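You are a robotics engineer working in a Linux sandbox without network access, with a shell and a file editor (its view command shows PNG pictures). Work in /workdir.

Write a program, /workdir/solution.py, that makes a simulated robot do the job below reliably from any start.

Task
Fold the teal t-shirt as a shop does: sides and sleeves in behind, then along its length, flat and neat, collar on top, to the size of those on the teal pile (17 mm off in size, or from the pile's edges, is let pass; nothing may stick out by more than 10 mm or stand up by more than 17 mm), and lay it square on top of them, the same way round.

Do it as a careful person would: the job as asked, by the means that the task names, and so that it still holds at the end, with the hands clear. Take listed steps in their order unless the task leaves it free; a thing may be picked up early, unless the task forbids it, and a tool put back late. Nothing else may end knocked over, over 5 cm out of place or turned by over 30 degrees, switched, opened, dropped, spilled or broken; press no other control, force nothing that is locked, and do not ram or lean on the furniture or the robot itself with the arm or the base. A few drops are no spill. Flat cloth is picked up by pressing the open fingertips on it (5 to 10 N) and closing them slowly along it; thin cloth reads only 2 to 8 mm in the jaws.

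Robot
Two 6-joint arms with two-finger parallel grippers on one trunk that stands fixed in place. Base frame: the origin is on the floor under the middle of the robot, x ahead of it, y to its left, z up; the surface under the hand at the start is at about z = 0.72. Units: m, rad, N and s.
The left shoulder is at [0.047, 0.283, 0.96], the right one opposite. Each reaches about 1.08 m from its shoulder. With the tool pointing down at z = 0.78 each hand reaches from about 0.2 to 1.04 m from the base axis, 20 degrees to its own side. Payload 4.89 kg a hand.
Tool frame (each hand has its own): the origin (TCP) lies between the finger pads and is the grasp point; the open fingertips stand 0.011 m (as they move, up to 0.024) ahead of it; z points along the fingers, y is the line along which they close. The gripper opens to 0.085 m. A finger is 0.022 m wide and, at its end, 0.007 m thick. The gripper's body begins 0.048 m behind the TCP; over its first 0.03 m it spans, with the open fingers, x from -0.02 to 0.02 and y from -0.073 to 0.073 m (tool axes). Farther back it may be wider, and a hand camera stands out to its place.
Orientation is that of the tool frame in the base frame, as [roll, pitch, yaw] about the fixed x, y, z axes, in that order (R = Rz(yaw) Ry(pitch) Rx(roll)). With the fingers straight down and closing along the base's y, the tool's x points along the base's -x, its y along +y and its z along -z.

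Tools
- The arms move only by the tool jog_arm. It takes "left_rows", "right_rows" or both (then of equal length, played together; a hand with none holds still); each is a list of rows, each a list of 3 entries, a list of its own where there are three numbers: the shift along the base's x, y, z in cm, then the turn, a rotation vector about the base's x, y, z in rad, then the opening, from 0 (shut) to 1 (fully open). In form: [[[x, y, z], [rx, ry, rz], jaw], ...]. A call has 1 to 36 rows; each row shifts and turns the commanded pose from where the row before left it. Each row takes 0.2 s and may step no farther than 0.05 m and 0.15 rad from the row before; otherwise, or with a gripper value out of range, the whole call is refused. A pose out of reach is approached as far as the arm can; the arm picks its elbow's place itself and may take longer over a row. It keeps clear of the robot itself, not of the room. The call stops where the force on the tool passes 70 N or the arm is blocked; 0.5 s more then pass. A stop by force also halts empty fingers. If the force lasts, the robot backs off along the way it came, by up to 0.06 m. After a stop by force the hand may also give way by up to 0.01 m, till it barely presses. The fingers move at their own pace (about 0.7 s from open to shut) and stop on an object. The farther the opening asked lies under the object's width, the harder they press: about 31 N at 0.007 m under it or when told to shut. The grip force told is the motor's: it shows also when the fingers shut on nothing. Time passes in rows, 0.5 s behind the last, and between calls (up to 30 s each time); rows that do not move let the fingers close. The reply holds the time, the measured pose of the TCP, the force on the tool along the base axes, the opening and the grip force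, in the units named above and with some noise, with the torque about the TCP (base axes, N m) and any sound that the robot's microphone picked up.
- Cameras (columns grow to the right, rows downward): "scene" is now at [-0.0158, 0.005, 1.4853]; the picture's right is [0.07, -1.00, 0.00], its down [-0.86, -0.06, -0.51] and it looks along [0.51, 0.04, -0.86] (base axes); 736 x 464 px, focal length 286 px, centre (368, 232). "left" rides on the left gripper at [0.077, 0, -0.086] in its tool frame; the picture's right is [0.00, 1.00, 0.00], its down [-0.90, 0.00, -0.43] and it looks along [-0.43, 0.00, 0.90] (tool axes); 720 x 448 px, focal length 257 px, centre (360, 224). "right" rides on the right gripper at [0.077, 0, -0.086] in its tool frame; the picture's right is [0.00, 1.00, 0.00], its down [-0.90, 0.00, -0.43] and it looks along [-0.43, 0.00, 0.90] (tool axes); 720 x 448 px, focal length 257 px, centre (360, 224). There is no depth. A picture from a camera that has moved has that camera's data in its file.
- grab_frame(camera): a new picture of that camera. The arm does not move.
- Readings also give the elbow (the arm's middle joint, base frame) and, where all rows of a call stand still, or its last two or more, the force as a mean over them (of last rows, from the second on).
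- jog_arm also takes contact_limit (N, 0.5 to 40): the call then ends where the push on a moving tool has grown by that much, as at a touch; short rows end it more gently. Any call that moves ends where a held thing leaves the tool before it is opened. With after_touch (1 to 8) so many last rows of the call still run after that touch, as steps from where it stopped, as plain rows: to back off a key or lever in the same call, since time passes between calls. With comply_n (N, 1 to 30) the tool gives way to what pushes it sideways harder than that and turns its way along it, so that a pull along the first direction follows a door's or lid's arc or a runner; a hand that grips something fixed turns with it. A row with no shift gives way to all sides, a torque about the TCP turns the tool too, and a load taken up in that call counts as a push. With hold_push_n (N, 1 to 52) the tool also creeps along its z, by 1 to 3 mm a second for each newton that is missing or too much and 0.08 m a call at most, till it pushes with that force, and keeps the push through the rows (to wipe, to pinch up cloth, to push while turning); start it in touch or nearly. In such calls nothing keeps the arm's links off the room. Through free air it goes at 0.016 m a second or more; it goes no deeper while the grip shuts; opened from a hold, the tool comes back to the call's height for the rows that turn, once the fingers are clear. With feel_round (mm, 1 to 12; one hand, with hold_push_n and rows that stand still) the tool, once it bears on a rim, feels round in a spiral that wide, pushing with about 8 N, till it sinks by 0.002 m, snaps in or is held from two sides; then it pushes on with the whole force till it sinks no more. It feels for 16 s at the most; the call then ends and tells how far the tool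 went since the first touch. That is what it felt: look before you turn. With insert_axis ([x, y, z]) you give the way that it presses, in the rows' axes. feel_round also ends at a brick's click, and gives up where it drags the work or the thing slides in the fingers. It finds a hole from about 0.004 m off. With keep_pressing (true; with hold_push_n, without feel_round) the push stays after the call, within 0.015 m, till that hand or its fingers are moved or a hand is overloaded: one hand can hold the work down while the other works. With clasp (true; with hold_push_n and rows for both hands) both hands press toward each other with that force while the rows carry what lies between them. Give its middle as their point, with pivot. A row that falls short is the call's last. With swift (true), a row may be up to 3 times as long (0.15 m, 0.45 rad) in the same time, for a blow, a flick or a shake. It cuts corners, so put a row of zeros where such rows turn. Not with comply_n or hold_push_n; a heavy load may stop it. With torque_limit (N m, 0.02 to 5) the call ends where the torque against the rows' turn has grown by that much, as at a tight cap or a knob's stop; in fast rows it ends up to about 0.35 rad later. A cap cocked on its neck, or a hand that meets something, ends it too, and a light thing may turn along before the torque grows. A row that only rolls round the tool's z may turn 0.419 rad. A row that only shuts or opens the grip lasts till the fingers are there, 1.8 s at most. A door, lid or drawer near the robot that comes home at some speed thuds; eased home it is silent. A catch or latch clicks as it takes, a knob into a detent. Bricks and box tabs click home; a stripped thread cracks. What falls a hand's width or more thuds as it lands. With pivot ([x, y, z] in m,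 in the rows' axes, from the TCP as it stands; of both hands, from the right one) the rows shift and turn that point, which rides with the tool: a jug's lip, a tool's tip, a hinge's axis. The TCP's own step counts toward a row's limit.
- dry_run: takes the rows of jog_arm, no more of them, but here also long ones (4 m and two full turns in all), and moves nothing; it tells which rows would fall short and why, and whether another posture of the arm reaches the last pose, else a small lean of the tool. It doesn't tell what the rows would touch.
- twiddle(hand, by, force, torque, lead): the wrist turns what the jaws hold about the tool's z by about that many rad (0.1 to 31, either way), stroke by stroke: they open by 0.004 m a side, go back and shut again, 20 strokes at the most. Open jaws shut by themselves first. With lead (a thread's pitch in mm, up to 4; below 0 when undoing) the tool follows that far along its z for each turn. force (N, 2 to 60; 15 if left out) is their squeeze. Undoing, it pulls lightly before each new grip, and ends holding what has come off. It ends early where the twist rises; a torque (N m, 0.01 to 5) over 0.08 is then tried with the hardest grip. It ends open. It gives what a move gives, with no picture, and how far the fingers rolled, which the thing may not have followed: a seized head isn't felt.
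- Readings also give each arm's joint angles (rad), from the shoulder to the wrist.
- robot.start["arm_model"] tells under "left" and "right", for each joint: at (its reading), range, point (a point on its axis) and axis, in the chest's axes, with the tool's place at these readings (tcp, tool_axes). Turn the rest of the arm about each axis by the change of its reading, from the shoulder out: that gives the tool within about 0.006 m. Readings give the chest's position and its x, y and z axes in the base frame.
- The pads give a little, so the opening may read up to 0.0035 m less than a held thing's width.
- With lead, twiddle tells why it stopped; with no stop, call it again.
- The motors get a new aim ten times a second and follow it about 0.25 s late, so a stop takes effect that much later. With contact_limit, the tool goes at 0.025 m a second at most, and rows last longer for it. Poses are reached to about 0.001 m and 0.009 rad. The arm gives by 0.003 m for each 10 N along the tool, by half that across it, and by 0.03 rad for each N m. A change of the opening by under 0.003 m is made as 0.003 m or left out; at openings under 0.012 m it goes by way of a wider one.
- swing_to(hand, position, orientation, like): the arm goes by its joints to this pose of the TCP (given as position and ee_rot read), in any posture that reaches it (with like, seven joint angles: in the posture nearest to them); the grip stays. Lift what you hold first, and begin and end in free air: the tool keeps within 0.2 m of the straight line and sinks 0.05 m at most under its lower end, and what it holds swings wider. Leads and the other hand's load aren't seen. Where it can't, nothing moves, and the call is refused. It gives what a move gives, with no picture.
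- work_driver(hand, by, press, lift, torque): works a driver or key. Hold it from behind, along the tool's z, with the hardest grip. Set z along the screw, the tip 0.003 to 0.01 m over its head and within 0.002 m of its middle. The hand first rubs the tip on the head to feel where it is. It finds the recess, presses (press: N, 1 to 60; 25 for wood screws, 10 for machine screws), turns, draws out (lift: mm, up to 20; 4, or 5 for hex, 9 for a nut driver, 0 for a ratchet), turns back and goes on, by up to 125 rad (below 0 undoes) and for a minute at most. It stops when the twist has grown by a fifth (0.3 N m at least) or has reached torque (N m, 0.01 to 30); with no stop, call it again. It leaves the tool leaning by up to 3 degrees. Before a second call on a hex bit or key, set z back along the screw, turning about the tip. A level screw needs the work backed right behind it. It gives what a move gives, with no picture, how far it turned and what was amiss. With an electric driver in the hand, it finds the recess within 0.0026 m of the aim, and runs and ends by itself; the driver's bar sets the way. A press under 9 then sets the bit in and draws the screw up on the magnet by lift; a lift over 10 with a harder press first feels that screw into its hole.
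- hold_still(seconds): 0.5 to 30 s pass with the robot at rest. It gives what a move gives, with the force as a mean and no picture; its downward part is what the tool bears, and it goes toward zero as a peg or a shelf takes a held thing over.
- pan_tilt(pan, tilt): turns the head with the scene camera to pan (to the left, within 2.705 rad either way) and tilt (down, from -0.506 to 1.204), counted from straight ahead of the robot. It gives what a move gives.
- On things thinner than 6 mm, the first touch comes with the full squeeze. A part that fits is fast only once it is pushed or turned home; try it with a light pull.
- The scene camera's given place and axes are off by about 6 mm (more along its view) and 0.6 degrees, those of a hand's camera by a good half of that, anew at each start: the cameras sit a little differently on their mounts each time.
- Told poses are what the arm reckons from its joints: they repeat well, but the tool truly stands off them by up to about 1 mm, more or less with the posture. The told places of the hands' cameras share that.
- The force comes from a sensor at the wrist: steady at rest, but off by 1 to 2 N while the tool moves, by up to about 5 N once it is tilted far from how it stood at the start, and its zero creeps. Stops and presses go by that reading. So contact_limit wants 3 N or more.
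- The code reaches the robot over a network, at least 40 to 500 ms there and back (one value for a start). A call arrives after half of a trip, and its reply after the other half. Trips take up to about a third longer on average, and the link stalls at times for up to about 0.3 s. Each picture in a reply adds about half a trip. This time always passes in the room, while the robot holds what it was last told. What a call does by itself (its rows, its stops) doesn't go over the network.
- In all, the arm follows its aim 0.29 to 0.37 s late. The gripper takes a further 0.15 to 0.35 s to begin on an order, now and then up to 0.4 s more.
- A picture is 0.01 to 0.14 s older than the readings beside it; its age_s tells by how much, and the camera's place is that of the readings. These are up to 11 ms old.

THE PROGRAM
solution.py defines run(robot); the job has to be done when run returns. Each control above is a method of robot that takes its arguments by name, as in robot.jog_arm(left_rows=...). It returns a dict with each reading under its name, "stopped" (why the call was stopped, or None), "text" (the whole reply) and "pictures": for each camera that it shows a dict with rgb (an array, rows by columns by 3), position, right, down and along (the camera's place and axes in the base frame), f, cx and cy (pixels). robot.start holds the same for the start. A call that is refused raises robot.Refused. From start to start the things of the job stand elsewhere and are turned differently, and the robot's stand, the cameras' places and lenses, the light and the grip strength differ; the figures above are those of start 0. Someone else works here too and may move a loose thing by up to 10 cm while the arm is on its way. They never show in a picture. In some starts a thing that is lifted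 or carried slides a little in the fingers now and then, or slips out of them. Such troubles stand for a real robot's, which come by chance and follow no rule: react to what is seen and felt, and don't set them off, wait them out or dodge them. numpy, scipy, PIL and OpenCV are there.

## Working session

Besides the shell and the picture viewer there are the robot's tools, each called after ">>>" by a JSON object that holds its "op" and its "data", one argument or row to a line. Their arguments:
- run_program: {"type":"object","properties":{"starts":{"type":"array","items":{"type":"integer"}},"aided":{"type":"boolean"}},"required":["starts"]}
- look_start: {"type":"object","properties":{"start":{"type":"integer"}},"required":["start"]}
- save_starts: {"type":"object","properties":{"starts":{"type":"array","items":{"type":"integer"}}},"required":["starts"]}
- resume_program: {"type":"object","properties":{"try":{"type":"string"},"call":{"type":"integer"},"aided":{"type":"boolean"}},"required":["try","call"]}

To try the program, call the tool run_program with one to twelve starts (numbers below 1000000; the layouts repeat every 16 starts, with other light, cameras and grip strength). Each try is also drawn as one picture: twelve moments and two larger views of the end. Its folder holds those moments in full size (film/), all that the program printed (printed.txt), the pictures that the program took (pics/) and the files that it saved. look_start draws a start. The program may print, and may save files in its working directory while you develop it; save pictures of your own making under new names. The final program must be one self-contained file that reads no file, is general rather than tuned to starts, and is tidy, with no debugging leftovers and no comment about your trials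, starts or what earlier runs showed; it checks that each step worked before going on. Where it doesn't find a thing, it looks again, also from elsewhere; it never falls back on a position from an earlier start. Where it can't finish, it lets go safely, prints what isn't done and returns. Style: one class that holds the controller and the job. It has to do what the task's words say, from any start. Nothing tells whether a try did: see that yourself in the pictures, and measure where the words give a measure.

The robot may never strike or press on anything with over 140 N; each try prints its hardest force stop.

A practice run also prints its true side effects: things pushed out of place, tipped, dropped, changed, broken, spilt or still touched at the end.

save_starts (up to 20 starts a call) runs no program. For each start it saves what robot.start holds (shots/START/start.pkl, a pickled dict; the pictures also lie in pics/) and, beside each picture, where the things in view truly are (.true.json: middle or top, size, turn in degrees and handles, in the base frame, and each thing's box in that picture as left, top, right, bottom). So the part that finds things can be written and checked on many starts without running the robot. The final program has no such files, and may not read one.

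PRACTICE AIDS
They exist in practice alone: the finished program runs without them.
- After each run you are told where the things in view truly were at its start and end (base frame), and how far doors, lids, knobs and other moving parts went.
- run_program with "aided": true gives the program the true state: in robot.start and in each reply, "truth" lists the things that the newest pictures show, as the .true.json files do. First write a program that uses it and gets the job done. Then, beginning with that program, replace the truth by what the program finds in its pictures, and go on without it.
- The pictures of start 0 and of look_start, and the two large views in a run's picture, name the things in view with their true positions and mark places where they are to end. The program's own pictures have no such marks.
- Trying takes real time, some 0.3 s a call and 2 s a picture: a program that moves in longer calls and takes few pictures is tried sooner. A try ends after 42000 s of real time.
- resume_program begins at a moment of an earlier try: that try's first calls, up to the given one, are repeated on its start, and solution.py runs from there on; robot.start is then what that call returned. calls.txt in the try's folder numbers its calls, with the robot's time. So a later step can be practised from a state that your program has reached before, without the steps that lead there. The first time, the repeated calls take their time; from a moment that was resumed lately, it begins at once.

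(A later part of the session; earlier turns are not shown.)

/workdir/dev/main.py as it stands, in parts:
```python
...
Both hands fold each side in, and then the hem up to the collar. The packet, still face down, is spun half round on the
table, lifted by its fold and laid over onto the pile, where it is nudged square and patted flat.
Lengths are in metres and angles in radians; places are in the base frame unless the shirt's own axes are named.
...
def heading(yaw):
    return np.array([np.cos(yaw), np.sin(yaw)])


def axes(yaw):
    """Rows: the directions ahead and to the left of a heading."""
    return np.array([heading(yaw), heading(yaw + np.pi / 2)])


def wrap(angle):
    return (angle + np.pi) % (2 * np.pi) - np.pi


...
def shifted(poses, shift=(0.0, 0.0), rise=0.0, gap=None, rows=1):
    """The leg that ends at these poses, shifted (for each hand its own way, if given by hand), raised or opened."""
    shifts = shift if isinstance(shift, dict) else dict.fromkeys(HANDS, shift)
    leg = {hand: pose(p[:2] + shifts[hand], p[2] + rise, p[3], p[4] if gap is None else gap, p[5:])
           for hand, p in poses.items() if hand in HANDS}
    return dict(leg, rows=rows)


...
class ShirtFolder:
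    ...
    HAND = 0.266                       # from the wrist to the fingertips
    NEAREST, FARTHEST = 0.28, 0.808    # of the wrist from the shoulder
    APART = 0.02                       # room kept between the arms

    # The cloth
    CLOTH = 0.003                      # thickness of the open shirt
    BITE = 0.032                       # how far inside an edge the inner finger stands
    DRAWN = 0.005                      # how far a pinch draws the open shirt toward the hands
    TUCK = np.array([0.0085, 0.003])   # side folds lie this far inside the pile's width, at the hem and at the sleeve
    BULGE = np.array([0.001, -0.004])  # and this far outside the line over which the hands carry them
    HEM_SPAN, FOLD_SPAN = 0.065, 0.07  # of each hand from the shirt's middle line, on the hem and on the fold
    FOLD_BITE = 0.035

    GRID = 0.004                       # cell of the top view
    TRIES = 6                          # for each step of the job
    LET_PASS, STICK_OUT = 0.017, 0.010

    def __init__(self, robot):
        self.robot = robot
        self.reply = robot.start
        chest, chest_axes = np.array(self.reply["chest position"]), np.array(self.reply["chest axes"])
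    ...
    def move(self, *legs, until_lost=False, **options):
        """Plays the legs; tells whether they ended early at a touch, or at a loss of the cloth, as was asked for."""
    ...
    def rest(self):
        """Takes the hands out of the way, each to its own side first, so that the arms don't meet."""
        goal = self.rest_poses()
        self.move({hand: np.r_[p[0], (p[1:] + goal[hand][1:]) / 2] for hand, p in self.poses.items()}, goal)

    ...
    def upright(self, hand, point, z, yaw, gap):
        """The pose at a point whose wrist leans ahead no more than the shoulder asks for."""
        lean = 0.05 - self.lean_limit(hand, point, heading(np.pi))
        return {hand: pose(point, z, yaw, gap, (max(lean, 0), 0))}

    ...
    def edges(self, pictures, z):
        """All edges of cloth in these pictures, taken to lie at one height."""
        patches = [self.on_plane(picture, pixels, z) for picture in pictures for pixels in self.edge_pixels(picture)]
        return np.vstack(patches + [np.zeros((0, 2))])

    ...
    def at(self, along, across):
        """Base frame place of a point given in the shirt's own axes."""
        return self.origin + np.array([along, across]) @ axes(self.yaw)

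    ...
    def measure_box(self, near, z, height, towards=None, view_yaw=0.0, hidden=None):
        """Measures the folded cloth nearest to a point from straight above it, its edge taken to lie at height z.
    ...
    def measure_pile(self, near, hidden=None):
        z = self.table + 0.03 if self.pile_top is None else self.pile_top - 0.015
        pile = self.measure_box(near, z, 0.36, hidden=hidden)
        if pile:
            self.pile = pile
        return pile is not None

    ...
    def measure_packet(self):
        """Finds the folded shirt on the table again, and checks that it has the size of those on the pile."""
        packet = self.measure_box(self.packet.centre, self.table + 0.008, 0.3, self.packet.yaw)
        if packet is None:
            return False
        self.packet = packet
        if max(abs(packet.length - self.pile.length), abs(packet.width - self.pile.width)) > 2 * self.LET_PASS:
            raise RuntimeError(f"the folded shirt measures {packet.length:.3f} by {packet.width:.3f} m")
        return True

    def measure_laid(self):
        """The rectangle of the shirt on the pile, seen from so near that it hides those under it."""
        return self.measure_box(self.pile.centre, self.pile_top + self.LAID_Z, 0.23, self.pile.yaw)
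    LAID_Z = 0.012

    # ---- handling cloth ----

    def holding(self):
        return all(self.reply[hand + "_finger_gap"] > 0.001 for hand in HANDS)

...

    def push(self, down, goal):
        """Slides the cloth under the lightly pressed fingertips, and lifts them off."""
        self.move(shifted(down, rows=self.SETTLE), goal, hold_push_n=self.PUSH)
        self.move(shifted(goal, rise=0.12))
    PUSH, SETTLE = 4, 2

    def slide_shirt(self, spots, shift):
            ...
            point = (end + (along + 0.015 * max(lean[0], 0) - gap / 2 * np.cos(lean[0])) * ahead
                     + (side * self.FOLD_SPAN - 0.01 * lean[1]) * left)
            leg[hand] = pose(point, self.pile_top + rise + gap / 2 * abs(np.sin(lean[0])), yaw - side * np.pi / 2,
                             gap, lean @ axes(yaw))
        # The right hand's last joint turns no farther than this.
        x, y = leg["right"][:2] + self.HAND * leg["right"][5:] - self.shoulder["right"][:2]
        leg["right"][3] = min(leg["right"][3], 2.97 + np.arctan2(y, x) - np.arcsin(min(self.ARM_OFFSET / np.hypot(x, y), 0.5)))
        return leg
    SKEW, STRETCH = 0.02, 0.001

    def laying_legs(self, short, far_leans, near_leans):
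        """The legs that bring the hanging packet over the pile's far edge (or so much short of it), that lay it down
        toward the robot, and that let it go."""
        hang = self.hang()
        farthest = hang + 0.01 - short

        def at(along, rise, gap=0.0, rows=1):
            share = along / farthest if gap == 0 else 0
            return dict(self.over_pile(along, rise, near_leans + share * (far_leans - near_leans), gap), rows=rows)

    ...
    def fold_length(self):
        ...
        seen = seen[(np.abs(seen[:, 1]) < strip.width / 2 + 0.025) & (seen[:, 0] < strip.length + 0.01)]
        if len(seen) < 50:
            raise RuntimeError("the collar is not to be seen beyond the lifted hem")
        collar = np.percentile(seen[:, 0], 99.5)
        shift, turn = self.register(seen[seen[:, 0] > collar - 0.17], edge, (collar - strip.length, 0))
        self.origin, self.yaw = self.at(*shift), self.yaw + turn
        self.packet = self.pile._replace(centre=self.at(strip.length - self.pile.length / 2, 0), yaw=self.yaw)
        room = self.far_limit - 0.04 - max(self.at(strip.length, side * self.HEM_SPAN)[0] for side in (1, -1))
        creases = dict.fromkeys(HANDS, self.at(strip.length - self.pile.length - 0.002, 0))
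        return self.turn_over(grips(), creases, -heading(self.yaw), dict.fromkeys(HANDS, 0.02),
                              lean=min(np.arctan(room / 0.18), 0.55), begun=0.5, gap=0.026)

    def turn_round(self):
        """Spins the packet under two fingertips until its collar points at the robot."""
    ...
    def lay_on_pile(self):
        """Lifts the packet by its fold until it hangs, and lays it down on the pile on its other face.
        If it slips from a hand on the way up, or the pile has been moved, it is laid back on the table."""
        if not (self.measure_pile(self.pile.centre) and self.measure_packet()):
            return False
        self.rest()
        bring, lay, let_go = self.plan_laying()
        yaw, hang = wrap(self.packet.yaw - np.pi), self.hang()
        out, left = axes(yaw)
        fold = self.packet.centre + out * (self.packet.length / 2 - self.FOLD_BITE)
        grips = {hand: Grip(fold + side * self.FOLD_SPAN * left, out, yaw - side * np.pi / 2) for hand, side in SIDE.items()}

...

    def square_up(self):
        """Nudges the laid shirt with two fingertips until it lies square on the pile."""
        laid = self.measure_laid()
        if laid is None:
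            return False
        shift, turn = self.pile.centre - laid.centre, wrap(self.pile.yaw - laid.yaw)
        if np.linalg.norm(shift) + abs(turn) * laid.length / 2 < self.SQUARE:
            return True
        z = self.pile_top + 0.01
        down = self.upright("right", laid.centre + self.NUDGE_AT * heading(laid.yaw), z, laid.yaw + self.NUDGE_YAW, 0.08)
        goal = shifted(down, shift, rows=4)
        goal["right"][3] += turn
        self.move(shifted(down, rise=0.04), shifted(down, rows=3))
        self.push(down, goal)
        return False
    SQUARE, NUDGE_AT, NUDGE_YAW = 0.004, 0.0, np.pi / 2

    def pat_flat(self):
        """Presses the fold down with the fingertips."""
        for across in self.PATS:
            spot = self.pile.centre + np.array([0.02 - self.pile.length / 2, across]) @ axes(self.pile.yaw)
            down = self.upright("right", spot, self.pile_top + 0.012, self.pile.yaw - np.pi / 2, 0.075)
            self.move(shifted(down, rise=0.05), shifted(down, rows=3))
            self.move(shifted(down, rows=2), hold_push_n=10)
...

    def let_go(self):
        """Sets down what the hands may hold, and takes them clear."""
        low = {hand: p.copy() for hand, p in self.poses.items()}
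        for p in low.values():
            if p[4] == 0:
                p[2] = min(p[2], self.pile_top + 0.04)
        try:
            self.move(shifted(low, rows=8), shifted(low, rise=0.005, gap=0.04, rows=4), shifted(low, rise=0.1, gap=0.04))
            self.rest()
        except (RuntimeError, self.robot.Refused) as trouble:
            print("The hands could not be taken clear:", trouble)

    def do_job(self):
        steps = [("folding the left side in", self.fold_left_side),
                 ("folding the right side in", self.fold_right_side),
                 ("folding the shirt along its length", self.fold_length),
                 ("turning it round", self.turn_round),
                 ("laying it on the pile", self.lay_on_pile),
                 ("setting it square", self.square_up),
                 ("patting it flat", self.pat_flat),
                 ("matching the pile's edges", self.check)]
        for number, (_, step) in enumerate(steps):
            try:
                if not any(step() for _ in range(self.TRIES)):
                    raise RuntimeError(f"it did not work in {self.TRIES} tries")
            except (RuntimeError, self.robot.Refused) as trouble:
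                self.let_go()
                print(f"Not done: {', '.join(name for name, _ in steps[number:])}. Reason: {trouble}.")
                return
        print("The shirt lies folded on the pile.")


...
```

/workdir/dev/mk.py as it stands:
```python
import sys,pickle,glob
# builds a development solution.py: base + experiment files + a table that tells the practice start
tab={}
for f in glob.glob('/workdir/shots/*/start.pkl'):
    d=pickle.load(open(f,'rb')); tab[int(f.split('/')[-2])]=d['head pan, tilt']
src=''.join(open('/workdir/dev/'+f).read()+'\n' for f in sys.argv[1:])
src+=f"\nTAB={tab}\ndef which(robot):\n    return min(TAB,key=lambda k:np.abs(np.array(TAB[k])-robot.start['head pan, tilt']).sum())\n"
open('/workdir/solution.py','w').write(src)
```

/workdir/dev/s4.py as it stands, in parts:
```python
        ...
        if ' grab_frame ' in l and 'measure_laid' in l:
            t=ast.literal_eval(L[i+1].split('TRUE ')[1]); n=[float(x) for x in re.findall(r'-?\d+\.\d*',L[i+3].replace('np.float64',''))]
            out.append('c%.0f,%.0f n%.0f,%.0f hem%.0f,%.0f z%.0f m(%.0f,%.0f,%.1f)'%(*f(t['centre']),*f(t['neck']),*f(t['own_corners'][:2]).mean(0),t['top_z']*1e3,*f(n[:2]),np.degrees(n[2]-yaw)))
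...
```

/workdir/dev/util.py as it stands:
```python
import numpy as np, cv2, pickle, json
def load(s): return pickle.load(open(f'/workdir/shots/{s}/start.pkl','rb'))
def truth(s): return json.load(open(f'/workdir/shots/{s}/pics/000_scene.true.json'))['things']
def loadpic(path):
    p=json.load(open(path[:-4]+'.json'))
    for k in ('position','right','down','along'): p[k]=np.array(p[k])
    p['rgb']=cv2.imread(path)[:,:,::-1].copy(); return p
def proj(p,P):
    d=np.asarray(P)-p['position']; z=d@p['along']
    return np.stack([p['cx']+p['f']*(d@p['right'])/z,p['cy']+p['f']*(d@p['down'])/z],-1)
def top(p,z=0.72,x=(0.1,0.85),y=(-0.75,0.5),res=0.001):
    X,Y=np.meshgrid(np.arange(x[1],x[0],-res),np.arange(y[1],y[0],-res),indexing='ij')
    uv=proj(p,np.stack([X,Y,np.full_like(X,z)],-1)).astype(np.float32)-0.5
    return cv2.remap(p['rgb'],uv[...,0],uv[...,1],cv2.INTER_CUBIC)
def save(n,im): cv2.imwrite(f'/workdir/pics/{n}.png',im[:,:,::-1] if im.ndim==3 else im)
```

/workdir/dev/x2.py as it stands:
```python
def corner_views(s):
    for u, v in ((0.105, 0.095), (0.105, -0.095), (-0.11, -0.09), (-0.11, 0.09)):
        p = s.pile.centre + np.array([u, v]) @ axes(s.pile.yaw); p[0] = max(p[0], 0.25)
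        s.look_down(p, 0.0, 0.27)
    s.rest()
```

View /workdir/pics/t.png

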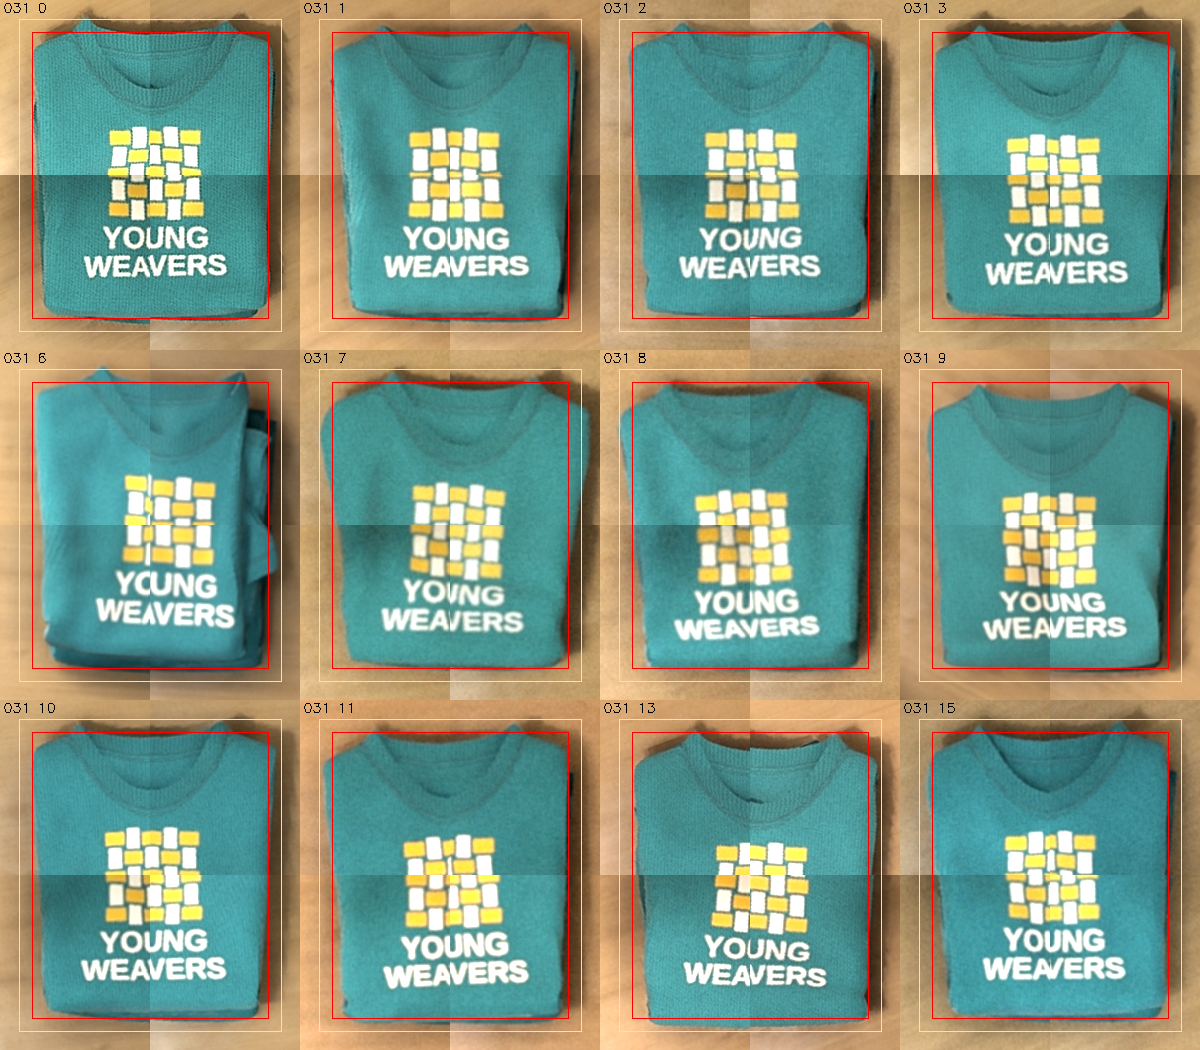

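```bash
cd /workdir/runs; grep -A1 "measure_laid" 031_start7/printed.txt | grep TRUE | head -1; python3 - <<'E'
import json
print(json.dumps(json.load(open('/workdir/shots/7/pics/000_scene.true.json')))[:2500])
E
for k in 0 1 2 3 6 7 8 9 10 11 13 15; do echo "== $k"; grep -E "^M (measure_box|measure_first)" 031_start$k/printed.txt | sed 's/np.float64//g; s/array//g' | grep -v measure_pile | head -6 | cut -c1-110; done
```

```text
   TRUE {'centre': [0.454, -0.446, 0.773], 'corners': [[0.57, -0.367, 0.771], [0.366, -0.352, 0.778], [0.348, -0.522, 0.78], [0.538, -0.566, 0.774]], 'top_z': 0.799, 'own_corners': [[0.552, -0.412, 0.775], [0.543, -0.518, 0.77], [0.511, -0.419, 0.773], [0.506, -0.481, 0.767]], 'lies_open': 0.29, 'neck': [0.567, -0.469, 0.763]}
{"time_s": 0.0, "things": [{"name": "teal t-shirt", "centre": [0.477, 0.01, 0.722], "corners": [[0.604, 0.256, 0.723], [0.254, 0.187, 0.722], [0.238, -0.146, 0.722], [0.58, -0.248, 0.723]], "top_z": 0.728, "own_corners": [[0.238, -0.146, 0.722], [0.254, 0.187, 0.722], [0.604, 0.256, 0.723], [0.58, -0.248, 0.723]], "lies_open": 1.0, "neck": [0.68, 0.0, 0.722], "box": [267, 148, 464, 308]}, {"name": "folded teal t-shirt", "centre": [0.462, -0.446, 0.751], "size": [0.189, 0.229, 0.021], "yaw": -97.0, "tilt": 0, "foot_top_z": [0.741, 0.762], "box": [512, 176, 598, 257]}, {"name": "folded teal t-shirt", "centre": [0.46, -0.46, 0.73], "size": [0.189, 0.229, 0.021], "yaw": -99.0, "tilt": 0, "foot_top_z": [0.718, 0.742], "box": [513, 191, 594, 265]}]}
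== 0
M measure_first_fold fold_right_side [ 0.0002 -0.0009]
M measure_box fold_length (([ 0.4834, -0.0636]), (-0.0481), (0.4531), (0.1764))
M measure_box measure_packet (([ 0.4713, -0.0711]), (0.0077), (0.2329), (0.1822))
M measure_box measure_packet (([ 0.4735, -0.072 ]), (3.083), (0.2321), (0.1814))
M measure_box measure_packet (([ 0.4733, -0.0719]), (3.0833), (0.2322), (0.1811))
M measure_box measure_laid (([ 0.3772, -0.4489]), (-0.4805), (0.238), (0.1893))
== 1
M measure_first_fold fold_right_side [-0.0003  0.0012]
M measure_box fold_length (([0.4614, 0.0437]), (0.0188), (0.454), (0.1734))
M measure_box measure_packet (([0.4662, 0.0443]), (-0.0023), (0.2246), (0.1788))
M measure_box measure_packet (([0.4686, 0.0382]), (-3.1384), (0.2278), (0.1772))
M measure_box measure_packet (([0.4684, 0.0382]), (-3.1369), (0.2268), (0.1772))
M measure_box measure_laid (([ 0.43  , -0.3834]), (-0.4789), (0.2284), (0.1862))
== 2
M measure_first_fold fold_right_side [-0.0016 -0.    ]
M measure_box fold_length (([0.4676, 0.0526]), (0.132), (0.4545), (0.1778))
M measure_box measure_packet (([0.4703, 0.0512]), (0.1416), (0.2287), (0.1804))
M measure_box measure_packet (([0.4706, 0.046 ]), (3.0727), (0.229), (0.18))
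M measure_box measure_packet (([0.471 , 0.0459]), (3.0716), (0.2292), (0.1799))
M measure_box measure_laid (([ 0.3392, -0.274 ]), (0.0445), (0.2347), (0.1936))
== 3
M measure_first_fold fold_right_side [-0.0008 -0.0012]
M measure_box fold_length (([0.4892, 0.0024]), (-0.1104), (0.4555), (0.1775))
M measure_box measure_packet (([0.4766, 0.008 ]), (-0.122), (0.2265), (0.1818))
M measure_box measure_packet (([0.4789, 0.0003]), (-3.1386), (0.2279), (0.1804))
M measure_box measure_packet (([0.4787, 0.0006]), (-3.1392), (0.228), (0.1803))
M measure_box measure_laid (([ 0.5288, -0.4424]), (-0.42), (0.2329), (0.1912))
== 6
M measure_first_fold fold_right_side [-0.0071 -0.0264]
M measure_box fold_length (([0.4651, 0.0039]), (-0.2065), (0.4539), (0.1682))
M measure_box measure_packet (([0.4714, 0.0049]), (-0.2632), (0.2258), (0.1754))
M measure_box measure_packet (([ 0.4748, -0.0044]), (-3.0699), (0.2334), (0.1703))
M measure_box measure_packet (([ 0.4743, -0.004 ]), (-3.0689), (0.2334), (0.1705))
M measure_box measure_laid (([ 0.3998, -0.4543]), (0.0831), (0.2363), (0.1842))
== 7
M measure_first_fold fold_right_side [-0.0017  0.0002]
M measure_box fold_length (([0.4642, 0.0103]), (-0.0472), (0.453), (0.1737))
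M measure_box measure_packet (([0.4687, 0.0015]), (0.0177), (0.2281), (0.1788))
M measure_box measure_packet (([ 0.4721, -0.0003]), (3.1217), (0.2284), (0.1763))
M measure_box measure_packet (([ 0.4721, -0.0002]), (3.1199), (0.229), (0.1762))
M measure_box measure_laid (([ 0.4623, -0.4494]), (-0.142), (0.2326), (0.2006))
== 8
M measure_first_fold fold_right_side [-0.0044 -0.0001]
M measure_box fold_length (([0.4731, 0.0384]), (-0.1656), (0.4516), (0.1727))
M measure_box measure_packet (([0.4688, 0.037 ]), (-0.1462), (0.2235), (0.1763))
M measure_box measure_packet (([0.4718, 0.0377]), (3.1378), (0.223), (0.1741))
M measure_box measure_packet (([0.4719, 0.0378]), (3.1384), (0.2222), (0.1738))
M measure_box measure_laid (([ 0.4184, -0.3661]), (-0.0623), (0.2305), (0.188))
== 9
M measure_first_fold fold_right_side [-0.0012 -0.0033]
M measure_box fold_length (([ 0.4686, -0.0818]), (0.1797), (0.4509), (0.1769))
M measure_box measure_packet (([ 0.4682, -0.0907]), (0.1996), (0.22), (0.1835))
M measure_box measure_packet (([ 0.4534, -0.0953]), (3.1103), (0.2209), (0.1809))
M measure_box measure_packet (([ 0.4532, -0.0954]), (3.1094), (0.2207), (0.1811))
M measure_box measure_laid (([ 0.3574, -0.5283]), (0.4798), (0.2302), (0.1882))
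== 10
M measure_first_fold fold_right_side [ 0.0027 -0.0038]
M measure_box fold_length (([ 0.4936, -0.0853]), (-0.2693), (0.45), (0.1745))
M measure_box measure_packet (([ 0.4747, -0.088 ]), (-0.2686), (0.2247), (0.1808))
M measure_box measure_packet (([ 0.4763, -0.0871]), (3.1184), (0.2238), (0.1798))
M measure_box measure_packet (([ 0.4764, -0.0869]), (3.1198), (0.2234), (0.1797))
M measure_box measure_laid (([ 0.4305, -0.5043]), (-0.129), (0.2306), (0.1893))
== 11
M measure_first_fold fold_right_side [-0.0018 -0.0006]
M measure_box fold_length (([0.4981, 0.0965]), (0.0138), (0.4536), (0.1767))
M measure_box measure_packet (([0.4886, 0.0914]), (0.0651), (0.2276), (0.1823))
M measure_box measure_packet (([0.4906, 0.0895]), (-3.1413), (0.2277), (0.1815))
M measure_box measure_packet (([0.4901, 0.0898]), (-3.1399), (0.2284), (0.1816))
M measure_box measure_laid (([ 0.4665, -0.3279]), (-0.0083), (0.2356), (0.1932))
== 13
M measure_first_fold fold_right_side [ 0.0032 -0.001 ]
M measure_box fold_length (([0.462 , 0.1324]), (0.0415), (0.4539), (0.1776))
M measure_box measure_packet (([0.4617, 0.1265]), (0.0396), (0.2289), (0.182))
M measure_box measure_packet (([0.4462, 0.1267]), (3.0708), (0.2309), (0.1801))
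M measure_box measure_packet (([0.4462, 0.1269]), (3.0713), (0.2307), (0.1801))
M measure_box measure_laid (([ 0.3976, -0.3085]), (-0.3701), (0.2359), (0.1907))
== 15
M measure_first_fold fold_right_side [ 0.0005 -0.0007]
M measure_box fold_length (([ 0.4702, -0.1076]), (-0.3696), (0.4546), (0.1769))
M measure_box measure_packet (([ 0.4697, -0.1137]), (-0.3312), (0.2237), (0.1855))
M measure_box measure_packet (([ 0.4715, -0.1171]), (-3.1367), (0.226), (0.1836))
M measure_box measure_packet (([ 0.4713, -0.1171]), (-3.1365), (0.2251), (0.1836))
M measure_box measure_laid (([ 0.467 , -0.5475]), (-0.359), (0.2336), (0.1908))
```

```bash
cd /workdir/dev; cp main.py main_v4.py; python3 - <<'E'
import re
s=open('main.py').read()
def rep(a,b,n=1):
    global s
    assert s.count(a)==n,(a,s.count(a))
    s=s.replace(a,b)
rep("where it is nudged square and patted flat.","where it is nudged square if it needs that.")
rep("""    TUCK = np.array([0.0085, 0.003]) ""","""    TUCK = np.array([0.0075, 0.006]) """)
rep("""    FOLD_BITE = 0.035
""","""    FOLD_BITE = 0.035                  # how far inside the fold the inner finger stands
    SKEW, STRETCH = 0.02, 0.003        # the hands end this much turned and nearer, as the laid shirt lags behind them
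    BRIM = 0.003                       # the pile's rounded edges reach this far beyond what is seen from above
""")
rep("""    def measure_laid(self):
        \"\"\"The rectangle of the shirt on the pile, seen from so near that it hides those under it.\"\"\"
        return self.measure_box(self.pile.centre, self.pile_top + self.LAID_Z, 0.23, self.pile.yaw)
    LAID_Z = 0.012
""","""    def measure_laid(self):
        \"\"\"How far the laid shirt reaches beyond the pile, as [[far, left], [near, right]], and how it is turned on it.
        It is seen from so near that it hides the shirts under it.\"\"\"
        laid = self.measure_box(self.pile.centre, self.pile_top + 0.012, 0.23, self.pile.yaw)
        if laid is None:
            return None, None
        top, pile = (box.edge @ axes(self.pile.yaw).T for box in (laid, self.pile))
        return np.array([top.max(0) - pile.max(0), pile.min(0) - top.min(0)]) - self.BRIM, wrap(laid.yaw - self.pile.yaw)
""")
rep("""    def push(self, down, goal):""","""    def push(self, down, goal, settle=2):""")
rep("""        self.move(shifted(down, rows=self.SETTLE), goal, hold_push_n=self.PUSH)
        self.move(shifted(goal, rise=0.12))
    PUSH, SETTLE = 4, 2
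""","""        self.move(shifted(down, rows=settle), goal, hold_push_n=4)
        self.move(shifted(goal, rise=0.12))
""")
rep("""    SKEW, STRETCH = 0.02, 0.001
""","")
rep("abs(packet.width - self.pile.width)) > 2 * self.LET_PASS","abs(packet.width - self.pile.width)) > 1.5 * self.LET_PASS")
rep("self.at(strip.length - self.pile.length - 0.002, 0)","self.at(strip.length - self.pile.length, 0)")
rep("if not (self.measure_pile(self.pile.centre) and self.measure_packet()):","if not (self.measure_pile(self.pile.centre) and self.turn_round()):")
i=s.index("    def square_up(self):"); j=s.index("    def let_go(self):")
s=s[:i]+'''    def square_up(self):
        """Checks the laid shirt against the pile's edges. Where one is near its limit and the opposite one has room to
        spare, the shirt is first nudged over with two fingertips."""
        for nudges_left in (2, 1, 0):
            beyond, turn = self.measure_laid()
            if beyond is None:
                return False
            tight = (beyond.max(0) > 0.7 * self.STICK_OUT) | (beyond.min(0) < -0.7 * self.LET_PASS)
            shift = (tight * (beyond[1] - beyond[0]) / 2) @ axes(self.pile.yaw)
            if not nudges_left or (np.linalg.norm(shift) < 0.0025 and abs(turn) < 0.06):
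                break
            down = self.upright("right", self.pile.centre - 0.015 * heading(self.pile.yaw), self.pile_top + 0.01,
                                self.pile.yaw + np.pi / 2, 0.08)
            goal = shifted(down, shift + np.clip(shift, -self.SLACK, self.SLACK), rows=4)
            goal["right"][3] -= turn
            self.move(shifted(down, rise=0.04), shifted(down, rows=3))
            self.push(down, goal, settle=8)
        self.rest()
        if beyond.max() > self.STICK_OUT or np.abs([*beyond, beyond.sum(0)]).max() > self.LET_PASS:
            raise RuntimeError(f"its far, left, near and right edges lie {np.round(1000 * beyond.ravel())} mm beyond the pile's")
        return True

'''+s[j:]
rep("""    BRIM = 0.003  ""","""    SLACK = 0.004                      # how far its top layer follows a nudge before the others do
    BRIM = 0.003  """)
rep("""                 ("setting it square", self.square_up),
                 ("patting it flat", self.pat_flat),
                 ("matching the pile's edges", self.check)]""","""                 ("setting it square with the pile's edges", self.square_up)]""")
open('main.py','w').write(s)
E
awk 'length>124{print FILENAME": "FNR": "length}' main.py; cat mock.py | head -80
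```

```text
main.py: 271: 127
main.py: 674: 127
main.py: 760: 127
main.py: 807: 125
main.py: 825: 134
main.py: 850: 129
# a stand-in robot without physics, to run through every branch of the program offline
import sys,time,copy
from util import *
import main
from main import *
class Mock:
    class Refused(Exception): pass
    def __init__(s,k,fault=None):
        s.start=load(k); s.st={a:b for a,b in s.start.items() if a!='pictures'}; s.n=0; s.fault=fault or {}
        T=truth(k); oc=np.array(T[0]['own_corners'])[:,:2]; s.o=(oc[0]+oc[1])/2; d=np.array(T[0]['neck'][:2])-s.o; s.yaw=np.arctan2(d[1],d[0])
        s.pile=[np.array(T[1]['centre'][:2]),np.radians(T[1]['yaw']+90)]; s.stage=0; s.pk=None
        s.P={h:np.array(s.st[h+'_position']) for h in HANDS}; s.R={h:Rotation.from_euler('xyz',s.st[h+'_ee_rot']) for h in HANDS}; s.g={h:1 for h in HANDS}; s.w={h:0 for h in HANDS}
    def reply(s,stopped=None):
        r=dict(s.st,stopped=stopped,text='')
        for h in HANDS:
            r[h+'_position']=s.P[h].tolist(); r[h+'_ee_rot']=s.R[h].as_euler('xyz').tolist(); r[h+'_finger_gap']=max(s.g[h]*OPEN,0.004); r[h+'_joint angles']=[0]*6+[SIDE[h]*s.w[h]]
        return r
    def hit(s,name):
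        if s.fault.get((name,s.stage),0)>0: s.fault[name,s.stage]-=1; print('  fault',name,s.stage); return True
    def jog_arm(s,contact_limit=None,hold_push_n=None,**kw):
        import traceback; who=[f.name for f in traceback.extract_stack()]; s.n+=1
        n=len(next(iter(kw.values()))); assert 1<=n<=36; p0=copy.deepcopy(s.P); w0=dict(s.w); g0=dict(s.g)
        for i in range(n):
            for key,rows in kw.items():
                h=key[:-5]; d,r,g=rows[i]; assert np.linalg.norm(d)<=5 and np.linalg.norm(r)<=0.15,(who,d,r)
                s.P[h]=s.P[h]+np.array(d)/100; s.R[h]=Rotation.from_rotvec(r)*s.R[h]; s.g[h]=g; s.w[h]+=r[2]
                z=0.762 if np.linalg.norm(s.P[h][:2]-s.pile[0])<0.08 else 0.72
                if contact_limit and s.P[h][2]-0.0233<z: s.P[h][2]=z+0.0233; return s.reply('touch')
                assert s.P[h][2]>z+0.005,who
            if i==2 and s.g['left']==0 and not hold_push_n and s.hit('slip'): return s.reply('it left the tool')
        if 'come_down' in who and s.P['right'][2]>0.85 and s.hit('moved'):
            s.o=s.o+(0.01,0.07)
            if s.pk: s.pk[0]=s.pk[0]+(0.01,0.07)
        if who[-3]=='lay_on_pile' and s.g['left']==0 and s.P['left'][2]>0.95 and s.hit('pile'): s.pile[0]=s.pile[0]+(0.04,0.05)
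        if 'push' in who and hold_push_n:
            d=(s.P['right']-p0['right'])[:2]
            if s.pk: s.pk=[s.pk[0]+d,s.pk[1]+0.95*(s.w['right']-w0['right'])]
            else: s.o=s.o+d
        if who[-3]=='fold_length': s.o=s.o-0.11*heading(s.yaw)
        if who[-3]=='pinch' and hold_push_n:
            s.at=copy.deepcopy(s.P)
            if s.hit('miss'): return dict(s.reply(),left_finger_gap=0)
        if g0['left']==0 and s.g['left']>0 and np.linalg.norm((p0['left']-s.at['left'])[:2])>0.07:
            s.stage+=1
            if s.stage==3: s.pk=[s.o+0.337*heading(s.yaw),s.yaw]
            if s.stage==4: s.pk=[s.pile[0]+(0.006,-0.005),s.pile[1]+0.03]
        return s.reply()
    def dry_run(s,**kw): return {'text':''}
    def pan_tilt(s,**kw): return s.reply()
    def grab_frame(s,camera):
        p=dict(s.start['pictures'][camera])
        if camera!='scene':
            M=s.R[camera].as_matrix(); p.update(position=s.P[camera]+M@(0.077,0,-0.086),right=M@(0,1,0),down=M@(-0.9023,0,-0.4311),along=M@(-0.4311,0,0.9023))
        v,u=np.mgrid[:p['rgb'].shape[0],:p['rgb'].shape[1]]+0.5
        ray=((u-p['cx'])/p['f'])[...,None]*p['right']+((v-p['cy'])/p['f'])[...,None]*p['down']+p['along']
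        half=np.array([[-.113,.091],[.1,.091],[.113,.055],[.1,.025]]); box=lambda c,y:np.vstack([half,half[::-1]*(1,-1)])@axes(y)+c
        c=np.vstack([ShirtFolder.CUT,ShirtFolder.CUT[::-1]*(1,-1)]); c[:,1]=np.clip(c[:,1],-0.087 if s.stage>1 else -1,0.087 if s.stage else 1)
        m=0
        for poly,z in ((box(*s.pile),0.747),(box(*s.pk),0.774 if s.stage==4 else 0.728) if s.pk else (c@axes(s.yaw)+s.o,0.723)):
            if s.fault.get('no')==z: continue
            tex=cv2.fillPoly(np.zeros((2000,2000),np.uint8),[np.rint((poly+(0.5,1))*1000).astype(np.int32)],255)
            q=((p['position']+ray*(z-p['position'][2])/np.minimum(ray[...,2:],-1e-3))[...,:2]+(0.5,1))*1000
            m=np.maximum(m,cv2.remap(tex,q.astype(np.float32),None,cv2.INTER_LINEAR)/255)
        p['rgb']=(m[...,None]*(40,130,130)+(1-m[...,None])*(190,150,100)).astype(np.uint8)
        return {'pictures':{camera:p}}
def one(a):
    import io,contextlib,traceback
    o=io.StringIO(); t=time.time()
    with contextlib.redirect_stdout(o):
        r=Mock(*a)
        try: main.run(r)
        except Exception: traceback.print_exc(file=o)
    return f'{a[0]} stage {r.stage} moves {r.n} {time.time()-t:.0f}s '+o.getvalue().replace('\n  fault',' fault').strip()
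if __name__=='__main__':
    jobs=[(k,) for k in range(16)]+[(5,{(f,st):1 for st in range(4)}) for f in('miss','moved','slip','pile')]+[(5,{'no':0.747}),(5,{'no':0.723}),(5,{('miss',3):9})]
    from multiprocessing import Pool
    with Pool(4) as p:
        for l in p.imap(one,jobs): print(l,flush=True)
```

```bash
cd /workdir/dev; cat > e13.py <<'E'
def experiment(robot, k):
    s = ShirtFolder(robot)
    P = {23: dict(QUICK=1), 39: dict(TUCK=np.array([0.0075, 0.009])), 55: dict(QUICK=1), 71: dict()}.get(k, {})
    print('PAR', P); s.__dict__.update(P)
    if P.get('QUICK'):
        hm = s.has_moved
        s.has_moved = lambda o, z, c: False if z > s.table + 0.015 else hm(o, z, c)
    s.do_job()
    corner_views(s)
E
(OMP_NUM_THREADS=1 timeout 500 python3 mock.py | cut -c1-200); cd ..; python3 dev/mk.py main.py trace.py x2.py e13.py
```

```text
0 stage 4 moves 55 16s The shirt lies folded on the pile.
1 stage 4 moves 67 17s The shirt lies folded on the pile.
2 stage 4 moves 76 19s The shirt lies folded on the pile.
3 stage 4 moves 56 15s The shirt lies folded on the pile.
4 stage 4 moves 66 17s The shirt lies folded on the pile.
5 stage 4 moves 66 15s The shirt lies folded on the pile.
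6 stage 4 moves 67 21s The shirt lies folded on the pile.
7 stage 4 moves 55 14s The shirt lies folded on the pile.
8 stage 4 moves 66 19s The shirt lies folded on the pile.
9 stage 4 moves 81 28s The shirt lies folded on the pile.
10 stage 4 moves 65 20s The shirt lies folded on the pile.
11 stage 4 moves 55 14s The shirt lies folded on the pile.
12 stage 4 moves 55 14s The shirt lies folded on the pile.
13 stage 4 moves 67 21s The shirt lies folded on the pile.
14 stage 4 moves 56 13s The shirt lies folded on the pile.
15 stage 4 moves 67 22s The shirt lies folded on the pile.
5 stage 4 moves 99 29s fault miss 0 fault miss 1 fault miss 2 fault miss 3
The shirt lies folded on the pile.
5 stage 4 moves 88 26s fault moved 0 fault moved 1 fault moved 2 fault moved 3
The shirt lies folded on the pile.
5 stage 4 moves 100 30s fault slip 0 fault slip 1 fault slip 2 fault slip 3
The shirt lies folded on the pile.
5 stage 4 moves 78 19s fault pile 3
The shirt lies folded on the pile.
5 stage 0 moves 12 5s Not done: folding the left side in, folding the right side in, folding the shirt along its length, turning it round, laying it on the pile, setting it square with the pile's edge
5 stage 0 moves 5 4s Not done: folding the left side in, folding the right side in, folding the shirt along its length, turning it round, laying it on the pile, setting it square with the pile's edges
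5 stage 3 moves 103 20s fault miss 3 fault miss 3 fault miss 3 fault miss 3 fault miss 3 fault miss 3
Not done: laying it on the pile, setting it square with the pile's edges. Reason: it did not work in 6 tries.
```

>>> {"op": "run_program", "data": {
  "starts": [7,23,39,55,71,4,5,12,14,8,11,6],
  "aided": true
}}

```text
start 7: the program ran to its end; ended at 223 s after 99 calls; force stops 0; side effects: none; picture: runs/036_start7/film.png
truly, at the start (base frame, m): teal t-shirt middle [0.477, 0.01, 0.722], its own corners (two of the hem, then the upper outer ends) [[0.238, -0.146, 0.722], [0.254, 0.187, 0.722], [0.604, 0.256, 0.723], [0.58, -0.248, 0.723]], the middle of its top edge [0.68, 0.0, 0.722], 100% lying open; folded teal t-shirt middle [0.462, -0.446, 0.751], turned -97.0 degrees; folded teal t-shirt middle [0.46, -0.46, 0.73], turned -99.0 degrees
truly, at the end (base frame, m): teal t-shirt middle [0.456, -0.442, 0.774], its own corners (two of the hem, then the upper outer ends) [[0.558, -0.391, 0.771], [0.548, -0.496, 0.766], [0.51, -0.401, 0.78], [0.505, -0.491, 0.782]], the middle of its top edge [0.57, -0.462, 0.763], 29% lying open; folded teal t-shirt middle [0.462, -0.446, 0.751], turned -97.0 degrees; folded teal t-shirt middle [0.46, -0.46, 0.73], turned -99.0 degrees

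start 23: the program ran to its end; ended at 248 s after 97 calls; force stops 0; side effects: none; picture: runs/036_start23/film.png
truly, at the start (base frame, m): teal t-shirt middle [0.477, 0.01, 0.722], its own corners (two of the hem, then the upper outer ends) [[0.238, -0.146, 0.722], [0.254, 0.187, 0.722], [0.604, 0.256, 0.723], [0.58, -0.248, 0.723]], the middle of its top edge [0.68, 0.0, 0.722], 100% lying open; folded teal t-shirt middle [0.462, -0.446, 0.751], turned -97.0 degrees; folded teal t-shirt middle [0.46, -0.46, 0.73], turned -99.0 degrees
truly, at the end (base frame, m): teal t-shirt middle [0.455, -0.445, 0.773], its own corners (two of the hem, then the upper outer ends) [[0.558, -0.421, 0.771], [0.556, -0.503, 0.767], [0.508, -0.402, 0.777], [0.492, -0.506, 0.773]], the middle of its top edge [0.569, -0.456, 0.763], 28% lying open; folded teal t-shirt middle [0.462, -0.446, 0.751], turned -97.0 degrees; folded teal t-shirt middle [0.46, -0.46, 0.73], turned -99.0 degrees

start 39: the program ran to its end; ended at 198 s after 99 calls; force stops 0; side effects: none; picture: runs/036_start39/film.png
truly, at the start (base frame, m): teal t-shirt middle [0.477, 0.01, 0.722], its own corners (two of the hem, then the upper outer ends) [[0.238, -0.146, 0.722], [0.254, 0.187, 0.722], [0.604, 0.256, 0.723], [0.58, -0.248, 0.723]], the middle of its top edge [0.68, 0.0, 0.722], 100% lying open; folded teal t-shirt middle [0.462, -0.446, 0.751], turned -97.0 degrees; folded teal t-shirt middle [0.46, -0.46, 0.73], turned -99.0 degrees
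truly, at the end (base frame, m): teal t-shirt middle [0.456, -0.446, 0.774], its own corners (two of the hem, then the upper outer ends) [[0.563, -0.415, 0.772], [0.555, -0.505, 0.77], [0.506, -0.401, 0.779], [0.483, -0.513, 0.774]], the middle of its top edge [0.567, -0.457, 0.764], 27% lying open; folded teal t-shirt middle [0.462, -0.446, 0.751], turned -97.0 degrees; folded teal t-shirt middle [0.46, -0.46, 0.73], turned -99.0 degrees

start 55: the program ran to its end; ended at 233 s after 95 calls; force stops 0; side effects: none; picture: runs/036_start55/film.png
truly, at the start (base frame, m): teal t-shirt middle [0.477, 0.01, 0.722], its own corners (two of the hem, then the upper outer ends) [[0.238, -0.146, 0.722], [0.254, 0.187, 0.722], [0.604, 0.256, 0.723], [0.58, -0.248, 0.723]], the middle of its top edge [0.68, 0.0, 0.722], 100% lying open; folded teal t-shirt middle [0.462, -0.446, 0.751], turned -97.0 degrees; folded teal t-shirt middle [0.46, -0.46, 0.73], turned -99.0 degrees
truly, at the end (base frame, m): teal t-shirt middle [0.447, -0.444, 0.773], its own corners (two of the hem, then the upper outer ends) [[0.541, -0.427, 0.781], [0.546, -0.51, 0.772], [0.494, -0.394, 0.776], [0.483, -0.504, 0.775]], the middle of its top edge [0.557, -0.45, 0.765], 27% lying open; folded teal t-shirt middle [0.462, -0.446, 0.751], turned -97.0 degrees; folded teal t-shirt middle [0.46, -0.46, 0.73], turned -99.0 degrees

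start 71: the program ran to its end; ended at 231 s after 97 calls; force stops 0; side effects: none; picture: runs/036_start71/film.png
truly, at the start (base frame, m): teal t-shirt middle [0.477, 0.01, 0.722], its own corners (two of the hem, then the upper outer ends) [[0.238, -0.146, 0.722], [0.254, 0.187, 0.722], [0.604, 0.256, 0.723], [0.58, -0.248, 0.723]], the middle of its top edge [0.68, 0.0, 0.722], 100% lying open; folded teal t-shirt middle [0.462, -0.446, 0.751], turned -97.0 degrees; folded teal t-shirt middle [0.46, -0.46, 0.73], turned -99.0 degrees
truly, at the end (base frame, m): teal t-shirt middle [0.453, -0.446, 0.774], its own corners (two of the hem, then the upper outer ends) [[0.552, -0.424, 0.775], [0.544, -0.495, 0.775], [0.504, -0.403, 0.778], [0.489, -0.508, 0.777]], the middle of its top edge [0.565, -0.456, 0.763], 27% lying open; folded teal t-shirt middle [0.462, -0.446, 0.751], turned -97.0 degrees; folded teal t-shirt middle [0.46, -0.46, 0.73], turned -99.0 degrees

start 4: the program ran to its end; ended at 246 s after 124 calls; force stops 0; side effects: none; picture: runs/036_start4/film.png
truly, at the start (base frame, m): teal t-shirt middle [0.452, 0.02, 0.722], its own corners (two of the hem, then the upper outer ends) [[0.241, -0.173, 0.722], [0.203, 0.158, 0.722], [0.537, 0.284, 0.723], [0.596, -0.218, 0.723]], the middle of its top edge [0.653, 0.043, 0.722], 100% lying open; folded teal t-shirt middle [0.375, -0.397, 0.751], turned -87.0 degrees; folded teal t-shirt middle [0.375, -0.404, 0.73], turned -90.0 degrees
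truly, at the end (base frame, m): teal t-shirt middle [0.367, -0.396, 0.773], its own corners (two of the hem, then the upper outer ends) [[0.464, -0.354, 0.769], [0.481, -0.444, 0.774], [0.417, -0.344, 0.775], [0.404, -0.45, 0.772]], the middle of its top edge [0.475, -0.375, 0.763], 27% lying open; folded teal t-shirt middle [0.375, -0.397, 0.751], turned -87.0 degrees; folded teal t-shirt middle [0.375, -0.404, 0.73], turned -90.0 degrees

start 5: the program ran to its end; ended at 254 s after 121 calls; force stops 0; side effects: none; picture: runs/036_start5/film.png
truly, at the start (base frame, m): teal t-shirt middle [0.422, 0.018, 0.722], its own corners (two of the hem, then the upper outer ends) [[0.193, -0.151, 0.722], [0.189, 0.182, 0.722], [0.534, 0.272, 0.723], [0.54, -0.233, 0.723]], the middle of its top edge [0.625, 0.02, 0.722], 100% lying open; folded teal t-shirt middle [0.5, -0.449, 0.751], turned -85.0 degrees; folded teal t-shirt middle [0.502, -0.455, 0.73], turned -88.0 degrees
truly, at the end (base frame, m): teal t-shirt middle [0.496, -0.45, 0.775], its own corners (two of the hem, then the upper outer ends) [[0.595, -0.408, 0.773], [0.6, -0.489, 0.771], [0.54, -0.397, 0.782], [0.539, -0.504, 0.775]], the middle of its top edge [0.606, -0.438, 0.765], 27% lying open; folded teal t-shirt middle [0.5, -0.449, 0.751], turned -85.0 degrees; folded teal t-shirt middle [0.502, -0.455, 0.73], turned -88.0 degrees

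start 12: the program ran to its end; ended at 230 s after 99 calls; force stops 0; side effects: none; picture: runs/036_start12/film.png
truly, at the start (base frame, m): teal t-shirt middle [0.484, -0.049, 0.722], its own corners (two of the hem, then the upper outer ends) [[0.231, -0.181, 0.722], [0.279, 0.149, 0.722], [0.634, 0.184, 0.723], [0.562, -0.315, 0.723]], the middle of its top edge [0.685, -0.078, 0.722], 100% lying open; folded teal t-shirt middle [0.459, -0.457, 0.751], turned -119.0 degrees; folded teal t-shirt middle [0.452, -0.459, 0.73], turned -122.0 degrees
truly, at the end (base frame, m): teal t-shirt middle [0.445, -0.454, 0.775], its own corners (two of the hem, then the upper outer ends) [[0.54, -0.469, 0.767], [0.51, -0.534, 0.772], [0.508, -0.438, 0.784], [0.456, -0.529, 0.781]], the middle of its top edge [0.546, -0.519, 0.763], 28% lying open; folded teal t-shirt middle [0.459, -0.457, 0.751], turned -119.0 degrees; folded teal t-shirt middle [0.452, -0.459, 0.73], turned -122.0 degrees

start 14: the program ran to its end; ended at 201 s after 98 calls; force stops 0; side effects: none; picture: runs/036_start14/film.png
truly, at the start (base frame, m): teal t-shirt middle [0.506, 0.048, 0.722], its own corners (two of the hem, then the upper outer ends) [[0.321, -0.169, 0.722], [0.241, 0.155, 0.722], [0.557, 0.321, 0.723], [0.678, -0.169, 0.723]], the middle of its top edge [0.703, 0.097, 0.722], 100% lying open; folded teal t-shirt middle [0.502, -0.411, 0.751], turned -86.0 degrees; folded teal t-shirt middle [0.504, -0.417, 0.73], turned -88.0 degrees
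truly, at the end (base frame, m): teal t-shirt middle [0.491, -0.412, 0.774], its own corners (two of the hem, then the upper outer ends) [[0.592, -0.367, 0.773], [0.59, -0.436, 0.776], [0.526, -0.356, 0.785], [0.534, -0.468, 0.774]], the middle of its top edge [0.603, -0.399, 0.768], 27% lying open; folded teal t-shirt middle [0.502, -0.411, 0.751], turned -86.0 degrees; folded teal t-shirt middle [0.504, -0.417, 0.73], turned -88.0 degrees

start 8: the program ran to its end; ended at 241 s after 124 calls; force stops 0; side effects: none; picture: runs/036_start8/film.png
truly, at the start (base frame, m): teal t-shirt middle [0.483, 0.018, 0.722], its own corners (two of the hem, then the upper outer ends) [[0.225, -0.104, 0.722], [0.286, 0.224, 0.722], [0.642, 0.245, 0.723], [0.55, -0.251, 0.723]], the middle of its top edge [0.682, -0.019, 0.722], 100% lying open; folded teal t-shirt middle [0.419, -0.368, 0.751], turned -95.0 degrees; folded teal t-shirt middle [0.417, -0.381, 0.73], turned -98.0 degrees
truly, at the end (base frame, m): teal t-shirt middle [0.414, -0.369, 0.773], its own corners (two of the hem, then the upper outer ends) [[0.522, -0.331, 0.769], [0.513, -0.427, 0.771], [0.462, -0.32, 0.782], [0.46, -0.426, 0.772]], the middle of its top edge [0.525, -0.375, 0.765], 28% lying open; folded teal t-shirt middle [0.419, -0.368, 0.751], turned -95.0 degrees; folded teal t-shirt middle [0.417, -0.381, 0.73], turned -98.0 degrees

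start 11: the program ran to its end; ended at 213 s after 99 calls; force stops 0; side effects: none; picture: runs/036_start11/film.png
truly, at the start (base frame, m): teal t-shirt middle [0.514, 0.096, 0.722], its own corners (two of the hem, then the upper outer ends) [[0.287, -0.077, 0.722], [0.278, 0.256, 0.722], [0.622, 0.351, 0.723], [0.636, -0.153, 0.723]], the middle of its top edge [0.717, 0.102, 0.722], 100% lying open; folded teal t-shirt middle [0.469, -0.328, 0.751], turned -92.0 degrees; folded teal t-shirt middle [0.467, -0.338, 0.73], turned -94.0 degrees
truly, at the end (base frame, m): teal t-shirt middle [0.455, -0.327, 0.773], its own corners (two of the hem, then the upper outer ends) [[0.555, -0.301, 0.776], [0.555, -0.351, 0.768], [0.49, -0.271, 0.779], [0.499, -0.386, 0.773]], the middle of its top edge [0.571, -0.329, 0.765], 27% lying open; folded teal t-shirt middle [0.469, -0.328, 0.751], turned -92.0 degrees; folded teal t-shirt middle [0.467, -0.338, 0.73], turned -94.0 degrees

start 6: the program ran to its end; ended at 289 s after 133 calls; force stops 0; side effects: none; picture: runs/036_start6/film.png
truly, at the start (base frame, m): teal t-shirt middle [0.472, 0.02, 0.722], its own corners (two of the hem, then the upper outer ends) [[0.217, -0.107, 0.722], [0.27, 0.222, 0.722], [0.626, 0.25, 0.723], [0.545, -0.248, 0.723]], the middle of its top edge [0.672, -0.013, 0.722], 100% lying open; folded teal t-shirt middle [0.394, -0.455, 0.751], turned -86.0 degrees; folded teal t-shirt middle [0.396, -0.461, 0.73], turned -88.0 degrees
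truly, at the end (base frame, m): teal t-shirt middle [0.381, -0.471, 0.771], its own corners (two of the hem, then the upper outer ends) [[0.526, -0.422, 0.735], [0.414, -0.567, 0.759], [0.423, -0.478, 0.769], [0.517, -0.461, 0.758]], the middle of its top edge [0.408, -0.579, 0.765], 31% lying open; folded teal t-shirt middle [0.394, -0.455, 0.751], turned -86.0 degrees; folded teal t-shirt middle [0.396, -0.461, 0.73], turned -88.0 degrees
```

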